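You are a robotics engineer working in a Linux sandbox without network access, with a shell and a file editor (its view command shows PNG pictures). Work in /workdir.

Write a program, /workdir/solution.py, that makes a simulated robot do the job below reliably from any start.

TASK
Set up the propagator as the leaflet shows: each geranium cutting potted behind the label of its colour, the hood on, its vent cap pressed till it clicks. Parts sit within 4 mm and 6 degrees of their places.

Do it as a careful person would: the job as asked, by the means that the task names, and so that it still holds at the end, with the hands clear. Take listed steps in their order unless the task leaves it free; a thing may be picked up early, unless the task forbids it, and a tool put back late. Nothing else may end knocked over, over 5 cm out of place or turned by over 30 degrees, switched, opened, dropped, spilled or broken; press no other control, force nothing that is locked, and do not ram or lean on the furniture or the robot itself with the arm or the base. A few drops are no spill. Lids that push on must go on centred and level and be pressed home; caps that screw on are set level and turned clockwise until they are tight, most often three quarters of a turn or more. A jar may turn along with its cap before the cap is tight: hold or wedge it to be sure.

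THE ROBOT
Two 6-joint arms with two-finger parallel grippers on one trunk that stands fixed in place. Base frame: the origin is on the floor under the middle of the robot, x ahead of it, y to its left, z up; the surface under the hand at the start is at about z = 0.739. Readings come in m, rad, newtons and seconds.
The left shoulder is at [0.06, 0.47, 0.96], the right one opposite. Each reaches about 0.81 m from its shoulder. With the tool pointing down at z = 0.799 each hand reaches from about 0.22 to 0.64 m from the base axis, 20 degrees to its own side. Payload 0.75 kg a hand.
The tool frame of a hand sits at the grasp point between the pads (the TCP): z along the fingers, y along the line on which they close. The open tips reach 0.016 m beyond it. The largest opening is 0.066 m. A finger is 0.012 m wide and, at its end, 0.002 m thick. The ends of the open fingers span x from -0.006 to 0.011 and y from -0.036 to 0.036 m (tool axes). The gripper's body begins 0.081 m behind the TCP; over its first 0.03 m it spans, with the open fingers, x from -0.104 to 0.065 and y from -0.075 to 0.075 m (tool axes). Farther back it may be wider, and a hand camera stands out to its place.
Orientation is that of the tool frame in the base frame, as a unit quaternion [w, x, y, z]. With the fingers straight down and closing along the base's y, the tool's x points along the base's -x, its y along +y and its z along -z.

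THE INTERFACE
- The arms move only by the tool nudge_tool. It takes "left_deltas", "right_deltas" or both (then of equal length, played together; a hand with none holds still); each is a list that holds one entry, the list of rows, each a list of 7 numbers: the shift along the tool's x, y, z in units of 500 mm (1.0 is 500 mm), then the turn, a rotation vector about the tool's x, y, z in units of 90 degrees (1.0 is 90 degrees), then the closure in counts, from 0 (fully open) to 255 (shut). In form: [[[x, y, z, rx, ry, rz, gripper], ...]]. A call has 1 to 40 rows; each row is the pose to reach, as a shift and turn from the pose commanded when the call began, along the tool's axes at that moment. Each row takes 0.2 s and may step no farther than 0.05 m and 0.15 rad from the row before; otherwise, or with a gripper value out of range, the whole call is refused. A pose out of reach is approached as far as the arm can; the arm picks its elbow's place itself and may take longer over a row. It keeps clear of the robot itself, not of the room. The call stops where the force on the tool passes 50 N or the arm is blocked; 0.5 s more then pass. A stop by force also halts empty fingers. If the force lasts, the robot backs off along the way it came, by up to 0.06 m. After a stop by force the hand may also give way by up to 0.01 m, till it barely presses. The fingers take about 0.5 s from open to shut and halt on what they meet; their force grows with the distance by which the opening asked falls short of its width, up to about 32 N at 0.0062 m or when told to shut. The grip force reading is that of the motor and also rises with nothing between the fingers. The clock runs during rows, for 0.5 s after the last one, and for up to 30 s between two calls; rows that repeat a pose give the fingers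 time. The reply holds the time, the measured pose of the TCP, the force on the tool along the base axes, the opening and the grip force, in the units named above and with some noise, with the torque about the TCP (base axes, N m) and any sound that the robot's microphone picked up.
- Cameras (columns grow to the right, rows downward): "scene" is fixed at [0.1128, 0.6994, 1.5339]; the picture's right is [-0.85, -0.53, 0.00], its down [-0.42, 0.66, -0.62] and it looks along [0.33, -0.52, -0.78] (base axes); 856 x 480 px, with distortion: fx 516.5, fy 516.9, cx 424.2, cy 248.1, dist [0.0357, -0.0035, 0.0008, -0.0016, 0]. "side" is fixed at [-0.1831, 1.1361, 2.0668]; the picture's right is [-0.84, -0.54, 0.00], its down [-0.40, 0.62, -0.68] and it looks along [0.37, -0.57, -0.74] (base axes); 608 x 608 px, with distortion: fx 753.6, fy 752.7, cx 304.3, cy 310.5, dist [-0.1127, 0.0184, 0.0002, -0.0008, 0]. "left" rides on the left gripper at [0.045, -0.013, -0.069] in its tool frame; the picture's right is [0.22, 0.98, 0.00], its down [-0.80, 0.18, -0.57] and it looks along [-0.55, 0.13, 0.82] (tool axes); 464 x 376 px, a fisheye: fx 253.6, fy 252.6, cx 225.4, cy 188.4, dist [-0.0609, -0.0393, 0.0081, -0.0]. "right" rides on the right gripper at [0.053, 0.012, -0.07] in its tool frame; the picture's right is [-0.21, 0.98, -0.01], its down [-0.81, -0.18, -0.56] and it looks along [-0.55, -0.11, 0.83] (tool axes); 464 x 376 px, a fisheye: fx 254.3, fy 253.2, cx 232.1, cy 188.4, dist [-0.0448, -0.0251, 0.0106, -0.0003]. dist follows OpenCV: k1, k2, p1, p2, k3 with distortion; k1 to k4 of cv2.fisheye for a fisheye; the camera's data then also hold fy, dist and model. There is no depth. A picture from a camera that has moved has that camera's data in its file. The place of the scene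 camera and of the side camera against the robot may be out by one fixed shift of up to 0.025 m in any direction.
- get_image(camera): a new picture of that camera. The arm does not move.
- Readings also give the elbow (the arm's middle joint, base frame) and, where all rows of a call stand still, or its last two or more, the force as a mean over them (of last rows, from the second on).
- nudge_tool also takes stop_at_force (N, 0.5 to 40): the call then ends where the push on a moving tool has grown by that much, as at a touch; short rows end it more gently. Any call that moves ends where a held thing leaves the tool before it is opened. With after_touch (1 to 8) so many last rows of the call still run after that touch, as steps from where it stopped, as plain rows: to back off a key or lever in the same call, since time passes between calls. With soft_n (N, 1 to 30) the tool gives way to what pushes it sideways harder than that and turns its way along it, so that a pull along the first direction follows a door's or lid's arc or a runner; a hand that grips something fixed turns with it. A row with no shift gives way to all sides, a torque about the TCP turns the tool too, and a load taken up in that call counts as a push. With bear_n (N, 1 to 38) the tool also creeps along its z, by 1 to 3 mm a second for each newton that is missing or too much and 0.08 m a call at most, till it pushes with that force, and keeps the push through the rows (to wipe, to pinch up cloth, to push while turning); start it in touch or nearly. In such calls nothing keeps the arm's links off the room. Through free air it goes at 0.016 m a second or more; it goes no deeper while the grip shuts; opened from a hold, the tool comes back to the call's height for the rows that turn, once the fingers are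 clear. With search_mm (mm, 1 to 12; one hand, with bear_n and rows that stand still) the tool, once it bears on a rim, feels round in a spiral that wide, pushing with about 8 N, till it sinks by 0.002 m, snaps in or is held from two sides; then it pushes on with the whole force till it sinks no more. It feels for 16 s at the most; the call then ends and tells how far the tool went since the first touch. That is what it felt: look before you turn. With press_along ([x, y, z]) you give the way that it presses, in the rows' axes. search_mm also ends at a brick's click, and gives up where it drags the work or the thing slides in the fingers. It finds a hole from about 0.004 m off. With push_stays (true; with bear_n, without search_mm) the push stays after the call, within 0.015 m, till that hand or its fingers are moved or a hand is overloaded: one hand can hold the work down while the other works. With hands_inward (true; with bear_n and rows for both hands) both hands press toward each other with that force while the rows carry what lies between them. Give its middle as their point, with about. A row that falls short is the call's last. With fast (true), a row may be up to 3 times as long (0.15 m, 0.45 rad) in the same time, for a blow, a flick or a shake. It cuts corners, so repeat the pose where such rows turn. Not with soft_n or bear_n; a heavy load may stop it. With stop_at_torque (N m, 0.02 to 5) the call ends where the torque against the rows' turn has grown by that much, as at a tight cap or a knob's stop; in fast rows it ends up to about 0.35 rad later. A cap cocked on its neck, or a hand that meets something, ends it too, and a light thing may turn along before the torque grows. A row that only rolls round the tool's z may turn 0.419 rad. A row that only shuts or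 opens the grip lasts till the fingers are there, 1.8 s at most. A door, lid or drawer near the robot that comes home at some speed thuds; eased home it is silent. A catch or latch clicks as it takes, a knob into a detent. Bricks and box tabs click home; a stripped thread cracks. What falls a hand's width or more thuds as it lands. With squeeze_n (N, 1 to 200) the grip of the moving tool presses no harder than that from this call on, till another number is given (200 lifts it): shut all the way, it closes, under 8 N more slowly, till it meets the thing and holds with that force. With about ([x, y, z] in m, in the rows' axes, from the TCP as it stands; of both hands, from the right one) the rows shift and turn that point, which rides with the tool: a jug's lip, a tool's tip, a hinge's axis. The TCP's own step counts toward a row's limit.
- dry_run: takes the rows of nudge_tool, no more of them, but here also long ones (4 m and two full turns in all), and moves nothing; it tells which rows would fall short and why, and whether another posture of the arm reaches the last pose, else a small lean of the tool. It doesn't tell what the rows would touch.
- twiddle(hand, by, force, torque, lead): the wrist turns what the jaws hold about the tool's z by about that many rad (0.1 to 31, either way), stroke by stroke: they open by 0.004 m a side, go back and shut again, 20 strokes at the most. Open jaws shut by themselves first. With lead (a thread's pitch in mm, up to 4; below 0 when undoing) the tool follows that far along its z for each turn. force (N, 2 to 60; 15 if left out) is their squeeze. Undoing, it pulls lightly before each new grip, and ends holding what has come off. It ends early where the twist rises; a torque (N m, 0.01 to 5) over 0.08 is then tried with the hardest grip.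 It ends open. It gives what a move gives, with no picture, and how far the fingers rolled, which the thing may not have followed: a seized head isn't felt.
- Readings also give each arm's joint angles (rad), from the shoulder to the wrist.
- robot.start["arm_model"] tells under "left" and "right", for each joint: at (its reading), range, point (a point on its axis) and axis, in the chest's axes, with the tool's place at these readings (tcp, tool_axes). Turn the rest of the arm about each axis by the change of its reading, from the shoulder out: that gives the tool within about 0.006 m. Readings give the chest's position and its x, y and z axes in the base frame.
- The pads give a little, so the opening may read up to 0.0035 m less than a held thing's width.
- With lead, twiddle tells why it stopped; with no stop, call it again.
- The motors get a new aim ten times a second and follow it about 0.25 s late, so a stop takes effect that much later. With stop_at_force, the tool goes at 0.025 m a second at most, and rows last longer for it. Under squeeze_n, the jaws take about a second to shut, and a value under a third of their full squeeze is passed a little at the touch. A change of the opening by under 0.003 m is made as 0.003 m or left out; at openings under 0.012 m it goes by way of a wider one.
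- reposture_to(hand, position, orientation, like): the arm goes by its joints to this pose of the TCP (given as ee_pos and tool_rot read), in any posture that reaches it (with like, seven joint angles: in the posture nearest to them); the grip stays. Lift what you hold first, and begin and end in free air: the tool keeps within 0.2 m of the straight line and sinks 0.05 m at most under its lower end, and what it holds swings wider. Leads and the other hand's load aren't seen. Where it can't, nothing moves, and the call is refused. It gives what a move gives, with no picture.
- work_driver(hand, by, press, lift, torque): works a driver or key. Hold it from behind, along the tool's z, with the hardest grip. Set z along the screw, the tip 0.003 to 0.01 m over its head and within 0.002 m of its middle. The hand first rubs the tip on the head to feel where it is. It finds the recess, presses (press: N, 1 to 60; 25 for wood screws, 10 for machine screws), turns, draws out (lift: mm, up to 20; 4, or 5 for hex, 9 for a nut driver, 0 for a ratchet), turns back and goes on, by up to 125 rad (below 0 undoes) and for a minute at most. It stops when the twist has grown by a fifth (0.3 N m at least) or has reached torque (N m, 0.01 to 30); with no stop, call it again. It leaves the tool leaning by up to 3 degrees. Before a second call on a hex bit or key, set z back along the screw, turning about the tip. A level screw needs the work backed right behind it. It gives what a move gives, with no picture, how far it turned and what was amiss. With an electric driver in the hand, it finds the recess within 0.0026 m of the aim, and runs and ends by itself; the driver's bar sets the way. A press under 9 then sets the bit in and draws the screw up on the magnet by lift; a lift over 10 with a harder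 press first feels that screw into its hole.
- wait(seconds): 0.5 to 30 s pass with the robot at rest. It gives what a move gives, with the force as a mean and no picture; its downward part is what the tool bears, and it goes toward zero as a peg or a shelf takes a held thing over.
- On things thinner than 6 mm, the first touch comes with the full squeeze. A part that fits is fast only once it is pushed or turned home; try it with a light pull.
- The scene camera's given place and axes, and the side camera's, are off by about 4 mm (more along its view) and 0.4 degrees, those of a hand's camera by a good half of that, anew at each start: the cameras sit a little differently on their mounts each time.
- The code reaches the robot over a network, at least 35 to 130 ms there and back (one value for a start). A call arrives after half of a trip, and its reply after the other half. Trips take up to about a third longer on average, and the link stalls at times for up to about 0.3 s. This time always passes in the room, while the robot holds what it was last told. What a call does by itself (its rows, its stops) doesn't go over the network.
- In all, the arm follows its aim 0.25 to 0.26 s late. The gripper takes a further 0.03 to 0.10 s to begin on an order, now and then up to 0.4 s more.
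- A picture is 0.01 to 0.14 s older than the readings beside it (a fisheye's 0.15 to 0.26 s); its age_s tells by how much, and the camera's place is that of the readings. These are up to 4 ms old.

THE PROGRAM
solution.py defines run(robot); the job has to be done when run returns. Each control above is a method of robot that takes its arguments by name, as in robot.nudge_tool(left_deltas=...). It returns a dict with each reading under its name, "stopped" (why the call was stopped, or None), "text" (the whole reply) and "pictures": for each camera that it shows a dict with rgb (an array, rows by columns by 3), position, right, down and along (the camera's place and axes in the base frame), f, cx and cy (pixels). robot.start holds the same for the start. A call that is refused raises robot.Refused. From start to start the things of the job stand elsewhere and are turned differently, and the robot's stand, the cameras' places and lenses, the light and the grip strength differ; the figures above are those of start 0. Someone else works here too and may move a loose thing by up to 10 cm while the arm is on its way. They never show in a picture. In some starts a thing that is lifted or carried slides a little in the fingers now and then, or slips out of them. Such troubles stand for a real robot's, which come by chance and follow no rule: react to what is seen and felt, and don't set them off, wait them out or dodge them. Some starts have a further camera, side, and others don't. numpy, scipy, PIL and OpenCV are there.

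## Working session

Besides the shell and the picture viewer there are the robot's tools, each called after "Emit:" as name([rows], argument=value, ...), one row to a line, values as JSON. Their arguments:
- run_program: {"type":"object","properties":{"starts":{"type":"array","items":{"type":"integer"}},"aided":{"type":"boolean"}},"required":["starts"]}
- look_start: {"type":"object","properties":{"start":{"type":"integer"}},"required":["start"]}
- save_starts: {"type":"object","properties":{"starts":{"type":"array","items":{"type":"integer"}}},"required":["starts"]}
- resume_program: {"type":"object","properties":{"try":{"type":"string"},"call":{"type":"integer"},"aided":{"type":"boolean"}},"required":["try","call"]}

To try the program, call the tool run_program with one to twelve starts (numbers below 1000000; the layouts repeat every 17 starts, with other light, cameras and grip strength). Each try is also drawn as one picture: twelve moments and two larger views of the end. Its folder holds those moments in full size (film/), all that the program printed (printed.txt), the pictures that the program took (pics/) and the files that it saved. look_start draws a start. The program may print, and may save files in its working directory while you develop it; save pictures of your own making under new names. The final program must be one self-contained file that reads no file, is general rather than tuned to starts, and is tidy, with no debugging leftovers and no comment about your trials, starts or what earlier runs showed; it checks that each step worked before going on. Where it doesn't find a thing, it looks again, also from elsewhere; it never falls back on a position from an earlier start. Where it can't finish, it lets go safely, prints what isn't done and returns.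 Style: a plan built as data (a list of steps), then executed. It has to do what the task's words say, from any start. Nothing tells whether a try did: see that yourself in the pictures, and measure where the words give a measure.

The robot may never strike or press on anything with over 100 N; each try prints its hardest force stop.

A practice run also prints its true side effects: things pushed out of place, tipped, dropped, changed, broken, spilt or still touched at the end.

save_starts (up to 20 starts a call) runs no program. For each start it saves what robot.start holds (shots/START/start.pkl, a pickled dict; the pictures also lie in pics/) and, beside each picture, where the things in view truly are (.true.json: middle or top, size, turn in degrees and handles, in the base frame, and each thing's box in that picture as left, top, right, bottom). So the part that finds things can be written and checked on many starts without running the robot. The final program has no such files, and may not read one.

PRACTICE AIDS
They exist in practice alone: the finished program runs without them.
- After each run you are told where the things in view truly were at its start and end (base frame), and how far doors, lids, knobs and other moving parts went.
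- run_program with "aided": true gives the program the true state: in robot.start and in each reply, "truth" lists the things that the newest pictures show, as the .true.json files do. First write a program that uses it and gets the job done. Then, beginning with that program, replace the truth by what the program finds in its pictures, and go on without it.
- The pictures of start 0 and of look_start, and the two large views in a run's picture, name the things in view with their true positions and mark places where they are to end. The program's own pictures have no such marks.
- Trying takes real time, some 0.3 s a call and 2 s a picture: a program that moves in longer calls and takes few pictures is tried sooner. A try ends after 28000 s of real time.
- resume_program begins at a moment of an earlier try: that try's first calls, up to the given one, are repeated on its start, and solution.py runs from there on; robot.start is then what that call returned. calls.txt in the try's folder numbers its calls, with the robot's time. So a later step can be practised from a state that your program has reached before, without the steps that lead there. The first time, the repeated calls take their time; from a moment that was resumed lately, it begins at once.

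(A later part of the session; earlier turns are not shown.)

View /workdir/v/a.png

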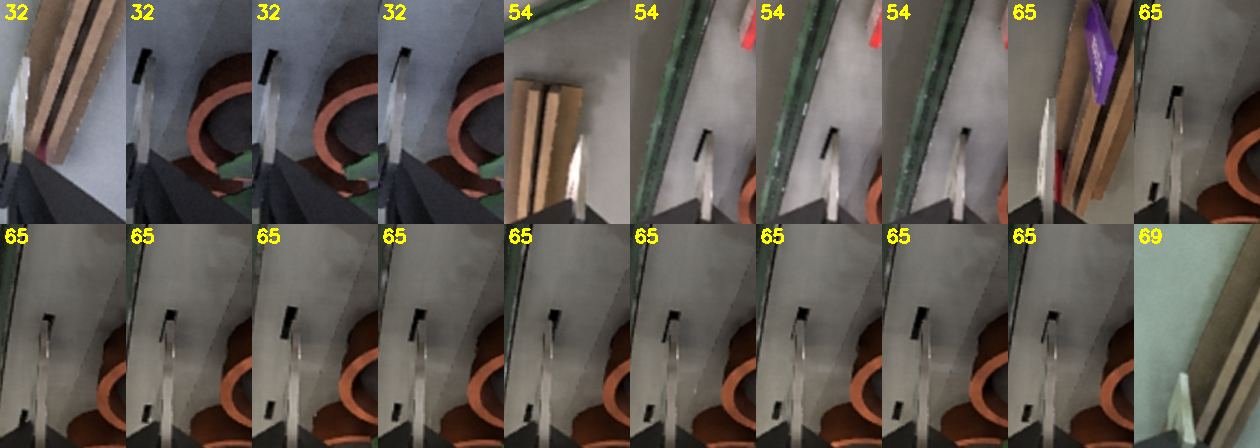

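```bash
cd /workdir && wc -l src/*.py
```

```text
   107 src/10_geometry.py
   134 src/20_solids.py
   108 src/25_kit.py
    80 src/30_picture.py
   102 src/40_world.py
   208 src/45_fitting.py
   294 src/50_arm.py
   216 src/55_scene.py
   168 src/60_survey.py
   204 src/65_lookout.py
   143 src/70_handling.py
   313 src/75_worker.py
    70 src/80_plan.py
  2147 total
```

```bash
cd /workdir && cat src/75_worker.py src/80_plan.py
```

```text
# ---------------------------------------------------------------- taking and seating parts

CORNERS = np.array([(1, 1, 1), (-1, -1, 1), (1, -1, 1), (-1, 1, 1)])
BERTH = 2 * MM  # by which a label is kept off the rack's rail: a jolt to the rack would topple the others
SLOT_MOUTH = 28  # mm above a label's seat
PRESSES = (8, 14, 20, 26, 32, 38)


class Insertion:
    """One try at bringing a held part into its seat, with a corner leading."""

    def __init__(self, hold, facing, attempt):
        self.arm, self.seat, self.facing = hold.arm, hold.seat, facing
        self.part = part = hold.arm.held
        self.kind = kind = part.kind
        self.axes = turn(Z * heading(inverse(part.pose) @ self.arm.tool.pose) * (kind.turns == ROUND))
        self.extent = np.r_[part.foot()[:, :2].max(0), 0]
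        self.leading = sorted(CORNERS, key=self._strain)[attempt % 2]
        self.trim = np.zeros(3)  # a correction made by the whole arm
        self.sway = np.zeros(3)  # one made by the wrist alone: a shoulder that turned back would lift the part off

    def _goal(self, corner, height, along=0.0, across=0.0, cant_along=0.0, cant_across=0.0):
        world, tip = self.part.world, corner * self.extent
        cant = rotation(np.cross(Z, corner * (cant_along, cant_across, 0)) * DEG)
        place = corner * (along, across, height) * MM * world.size
        return self.seat.pose(world) @ self.facing @ self.axes @ pose(place + tip, cant) @ pose(-tip) @ self.axes.T

    def _strain(self, corner):
        return -self.arm.leeway(self.arm.tool_for(self._goal(corner, *self.kind.way_in[0])))

    def _tool_at(self, stage):
        goal = self._goal(self.leading, *stage)
        tool = pose(self.trim) @ self.arm.tool_for(goal)
        wrist = moved(tool, -Z * HAND)
        reach = goal[:3, 3] - wrist
        return pose(wrist, rotation(arc(reach, reach + self.sway))) @ pose(-wrist) @ tool

    def _move(self, speed, *stages):
        self.arm.follow([self._tool_at(stage) for stage in stages], speed, touching=True)

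    def _miss(self, stage):
        return moved((self.part.pose - self._goal(self.leading, *stage)) @ self.axes, self.leading * self.extent)

    def _steer(self, stage):
        if self.kind.probes:
            self.sway[:2] = np.clip(self.sway - 0.8 * self._miss(stage), -8 * MM, 8 * MM)[:2]

    def _over_mouth(self):
        return moved(inverse(self._goal(self.leading, SLOT_MOUTH)) @ self.part.pose, self.part.foot())[:, 2].min()

    def _correct_depth(self, excess):
        """Touch shows the part lower than thought: it is off along the line of sight, where the camera can't tell."""
        sight = unit(self.part.pose[:3, 3] - self.arm.camera().pose[:3, 3])
        shift = sight * max(-2 * MM, excess) / max(0.6, -sight[2])
        self.part.local = pose(shift @ self.arm.tool.pose[:3, :3]) @ self.part.local

    def line_up(self, look):
        """Come down to the first stage, again and again until the part stops where it should."""
        hover = self.kind.way_in[0]
        for gain in (0.7, 0.5, 0.4):
            self._move(GENTLE, (hover[0] + 14, *hover[1:]), hover)
            if self.kind in (LABEL, CAP):
                look()
            self.trim -= gain * self._miss(hover)
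            if np.abs(self._miss(hover) @ (self.part.pose @ self.axes)[:3, :2]).max() < self.kind.play * MM:
                break

    def feel_for_slot(self):
        """Rub the leading corner over the surface until it sinks."""
        heights = []
        for stage in self.kind.probes:
            self._move(CREEP, self.kind.probes[0])
            heights.append(self._over_mouth())
            if heights[-1] < max(-5 * MM, np.median(heights) - 2.7 * MM):
                break
            self._steer(stage)
        if len(heights) > 2:
            self._correct_depth(np.median(heights))

    def sweep(self):
        deepest = self.trim[2] - self.kind.play * MM
        for stage in self.kind.way_in[1:]:
            self._move(CREEP, stage)
            self._steer(stage)
            self.trim[2] = max(deepest, self.trim[2] - 0.7 * self._miss(stage)[2])

    def lower(self):
        """Go straight down to where the part is let go. False if it is held up."""
        kind, level = self.kind, self.kind.way_in[-1][0]
        for height in np.linspace(level, kind.release, math.ceil((level - kind.release) / 10) + 1)[1:]:
            if kind.probes and self._over_mouth() > -2 * MM:
                return False
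            self._move(GENTLE, (height,))
            self._steer((height,))
            if self.seat.height_of(self.part) > (height * self.part.world.size + 4.5) * MM:
                if kind.probes:
                    self._correct_depth(self._over_mouth())
                return False
        return True


class Worker:
    def __init__(self, world):
        self.world = world
        self.lookout = Lookout(world)
        self.hold = self.origin = None

    def take(self, part, hold):
        """Grip a part and lift it, unless it turns out to have moved."""
        world, arm = self.world, hold.arm
        aside = world.off_groove(part)
        berth = unit(aside) * BERTH * (np.linalg.norm(aside) > 6 * MM)

        def short_of_it(distance):
            tool = part.pose @ hold.tipping @ hold.tool
            sunk = world.table.pose[2, 3] - 2 * MM - lowest(hand_parts(tool, 0))
            return pose(berth + Z * max(0.0, sunk)) @ tool @ pose(-Z * distance * MM)

        def has_moved(doubt):
            before = part.middle
            self.lookout.check(world.picture(arm.side), part, doubt)
            return np.linalg.norm(part.middle - before) > (4 + 3 * doubt) * MM

        world.make_room(arm)
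        arm.open_to(WIDEST)
        arm.travel(arm.facing(part.middle, short_of_it(0), 0.22))
        if has_moved(4):
            return
        arm.open_to(hold.grip.opening * MM)
        arm.travel(short_of_it(60))
        if has_moved(1):
            return
        arm.follow([short_of_it(22)])
        if has_moved(1):
            return
        for _ in range(3):
            for distance in (9, 0):
                arm.follow([short_of_it(distance)], GENTLE)
            if gap_between(arm.tool.pose, short_of_it(0))[0] < 3 * MM:
                break
        arm.shut(part.kind.squeeze)
        if not -5 < arm.gap / MM - hold.grip.width * world.size < 3 or arm.gap < 0.7 * MM:
            part.lose()
            raise Trouble(f"the fingers missed the {part.name}")
        shortfall = (inverse(arm.tool.pose) @ part.pose @ hold.tipping @ hold.tool)[:3, 3] * [1, 0, 1]
        self.hold, arm.held = hold, part
        for each in world.arms.values():
            each.clicked = False
        self.origin = Seat(world.table, inverse(world.table.pose) @ part.pose)
        part.put(arm.tool, pose(shortfall) @ inverse(hold.tool), np.zeros(6))
        slide = choose_slide(world, arm)
        if len(slide) > 1:
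            self.origin.local = slide[-1] @ inverse(slide[0]) @ self.origin.local
            arm.follow(slide, GENTLE, touching=True)
        arm.follow([pose(3 * berth + Z * height) @ slide[-1] for height in (0.01, 0.04)], GENTLE)
        self.watch(3)

    def watch(self, doubt, target=None):
        """Look at the held part, and at what is to take it."""
        arm = self.hold.arm
        picture = self.world.picture(arm.side)
        if target:
            self.lookout.check(picture, target.root(), doubt)
        if arm.held.kind is not CUTTING:
            arm.held.doubt(doubt / 2, doubt)
            self.world.track(picture, arm.held)

    def insert(self, facing, attempt):
        """Lower the held part into its seat along its way in. True if it went home."""
        insertion = Insertion(self.hold, facing, attempt)
        insertion.line_up(lambda: self.watch(0.15, self.hold.seat.parent))
        insertion.feel_for_slot()
        insertion.sweep()
        return insertion.lower()

    def is_over(self, seat):
        distance, angle = gap_between(self.hold.arm.held.pose, seat.pose(self.world))
        return distance < 0.05 and angle < 0.3

    def deliver(self):
        world, hold = self.world, self.hold
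        arm, part, seat = hold.arm, hold.arm.held, hold.seat
        obstacles = world.obstacles(part, seat.parent)

        def drawbacks(facing):
            tool = arm.tool_for(raised(seat.pose(world), part.kind.release * MM) @ facing)
            return awkwardness(arm, tool, hold.grip.parting * MM, obstacles), -arm.leeway(tool)

        def above(height):
            return arm.tool_for(raised(seat.pose(world), height * MM) @ facing)

        facing = np.eye(4) if seat is self.origin else min(part.turns(), key=drawbacks)
        world.make_room(arm)
        if seat.parent is world.table:
            if not self.is_over(seat):
                arm.travel(above(25))
            self.watch(1)
            for height in (8, -1):
                arm.follow([above(height)], GENTLE, touching=height < 0)
        else:
            outlook = part.kind.way_in[0][0] + 30
            arm.travel(above(outlook))
            for attempt in range(6):
                self.watch(3 if attempt else 2, seat.parent)
                if self.insert(facing, attempt):
                    break
                if part.kind is HOOD and attempt == 2:  # it works loose in the fingers: rest it on the lip
                    break
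                arm.follow([raised(arm.tool.pose, 0.02), above(outlook)])
            else:
                seat.parent.root().lose()
                raise Trouble(f"the {part.name} doesn't go into its place")
        part.lay(seat.parent, seat.pose(world) @ facing)
        self.hold = arm.held = None
        arm.let_go(hold.grip.parting * MM)
        part.doubt(3, 3)
        self.lookout.confirm(arm, [part])

    def is_seated(self, part, seat):
        if part.parent is not seat.parent or not part.root().parent:
            return False
        off = inverse(seat.pose(self.world)) @ part.pose
        return max(math.hypot(*off[:2, 3]), seat.height_of(part)) < 4 * MM and lean(off) < 6 * DEG

    def survey(self):
        self.lookout.first_survey()
        return True

    def seat(self, part, seat):
        if not self.hold and not self.is_seated(part, seat):
            hold = choose_route(self.world, part, seat)
            if not hold.arm:
                part.lose()
                raise Trouble(f"no hand can get at the {part.name}")
            self.take(part, hold)
        if self.hold:
            self.deliver()
        return self.is_seated(part, seat)

    def stage(self, part, seat, foreseen):
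        """Bring a part to a handier place if other parts, once seated, would stand in the way."""
        if not self.hold:
            if abs(heading(inverse(seat.pose(self.world)) @ part.pose)) > 90 * DEG:  # turning it round can wait
                seat = Seat(seat.parent, seat.local @ turn(Z * math.pi))
            hold = choose_route(self.world, part, seat, DETOUR / 5, foreseen)
            if not hold.arm or hold.seat is seat:
                return True
            self.take(part, hold)
        if not self.hold:
            return False
        self.deliver()
        return True

    def inspect(self, part):
        """Look once more at a part and its riders. What isn't seen there is lost, for the next steps to mend."""
        arm = min(self.world.arms.values(), key=lambda each: np.linalg.norm(each.shoulder[:3, 3] - part.middle))
        self.world.make_room(arm)
        arm.travel(arm.view(part.middle, distance=0.25))
        for each in part.family():
            each.doubt(2, 1)
        with contextlib.suppress(Trouble):
            self.lookout.confirm(arm, part.family())
        return True

    def press(self, part):
        """Press on the middle of a part with the shut fingertips, harder and harder until it clicks."""
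        world = self.world

        def over(height, yaw, pitch):
            return hand_pose(moved(part.model, Z * part.shape.corners[:, 2].max()) + Z * height * MM, yaw, pitch)

        obstacles = world.obstacles(part)
        arm, *attitude = min(itertools.product(world.arms.values(), np.arange(0, 360, 15) * DEG, PITCHES),
                             key=lambda way: awkwardness(way[0], over(0, *way[1:]), 0, obstacles))
        world.make_room(arm)
        arm.open_to(WIDEST)
        arm.travel(over(40, *attitude))
        part.doubt(1, 2)
        self.lookout.check(world.picture(arm.side), part.root(), 1)
        arm.shut(32)
        for height in (15, 3):
            arm.follow([over(height, *attitude)], GENTLE)
        arm.press_down(PRESSES)
        arm.travel(over(60, *attitude))
        arm.open_to(WIDEST)
        part.doubt(3, 3)
        self.lookout.confirm(arm, [part])
        return any(each.clicked for each in world.arms.values())

    def put_back(self):
        self.hold.seat = self.origin
        self.deliver()

    def withdraw(self):
        if self.hold:
            self.put_back()
        for arm in self.world.arms.values():
            arm.park()
        return True

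    def recover(self):
        """Free the hands of what they no longer hold or couldn't lift, and look for what has gone astray."""
        if self.hold and self.hold.arm.gap / MM < max(0.7, self.hold.grip.width - 15):
            self.hold.arm.held.lose()
            self.hold.arm.held = self.hold = None
        if self.hold and self.is_over(self.origin):
            self.put_back()
        for arm in self.world.arms.values():
            if not arm.held:
                arm.open_to(WIDEST)
        self.lookout.find_again()


# ---------------------------------------------------------------- the job

ATTEMPTS = 8


@dataclass
class Step:
    action: str  # a method of Worker, which tells whether the step is seen to be done
    arguments: tuple = ()

    def parts(self):
        return [each.parent if isinstance(each, Seat) else each for each in self.arguments[:2]]

    def __str__(self):
        return " ".join([self.action, *(part.name for part in self.parts()[:1])])


def make_plan(world):
    """The leaflet's steps. The labels that stand freest on the rack, and could topple, come first."""
    parts, row = world.parts, list(zip(LEAFLET_ORDER, PLACES))

    def on(part, parent, *place):
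        return parts[part], Seat(parts[parent], pose(np.array(place) * MM))

    grid = on("grid", "base", 0, 0, 28)
    pots = [on(f"{colour} pot", "grid", x, POT_ROW, -20) for colour, x in row[::-1]]
    cuttings = [on(f"{colour} cutting", f"{colour} pot", 0, 0, 4.5) for colour, _ in row]
    labels = [on(f"{colour} label", "grid", x, LABEL_ROW, -20) for colour, x in row[::-1]]
    labels.sort(key=lambda job: -np.linalg.norm(world.off_groove(job[0])))
    hood, cap = on("hood", "base", 0, 0, 40), on("cap", "hood", VENT, 0, 93)
    return [
        *(Step("seat", job) for job in (grid, *pots)),
        Step("stage", (*hood, cuttings)),
        *(Step("seat", job) for job in (*cuttings, *labels)),
        Step("stage", (*on("cap", "base", VENT, 0, 133), [hood])),
        Step("inspect", (parts["grid"],)),
        *(Step("seat", job) for job in (grid, *pots, *cuttings, *labels, hood)),
        Step("inspect", (parts["hood"],)),
        *(Step("seat", job) for job in (hood, cap)),
        Step("press", (parts["cap"],)),
    ]


def carry_out(worker, step):
    """Work at a step until it is seen to be done. False if that doesn't come about."""
    def is_ready():
        return all(part.root().parent for part in step.parts())

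    troubled = False
    worker.lookout.vouched.clear()
    for _ in range(ATTEMPTS):
        try:
            if troubled or not is_ready():
                worker.recover()
            troubled = False
            if is_ready() and getattr(worker, step.action)(*step.arguments):
                return True
        except (Trouble, worker.world.robot.Refused) as trouble:
            print(f"{step}: {trouble}")
            troubled = True
    return False


def run(robot):
    worker = Worker(World(robot))
    carry_out(worker, Step("survey"))
    plan = make_plan(worker.world)
    left_over = list(itertools.dropwhile(lambda step: carry_out(worker, step), plan))
    carry_out(worker, Step("withdraw"))
    print("Not done: " + ", ".join(dict.fromkeys(map(str, left_over))) if left_over else "The propagator is set up.")
```

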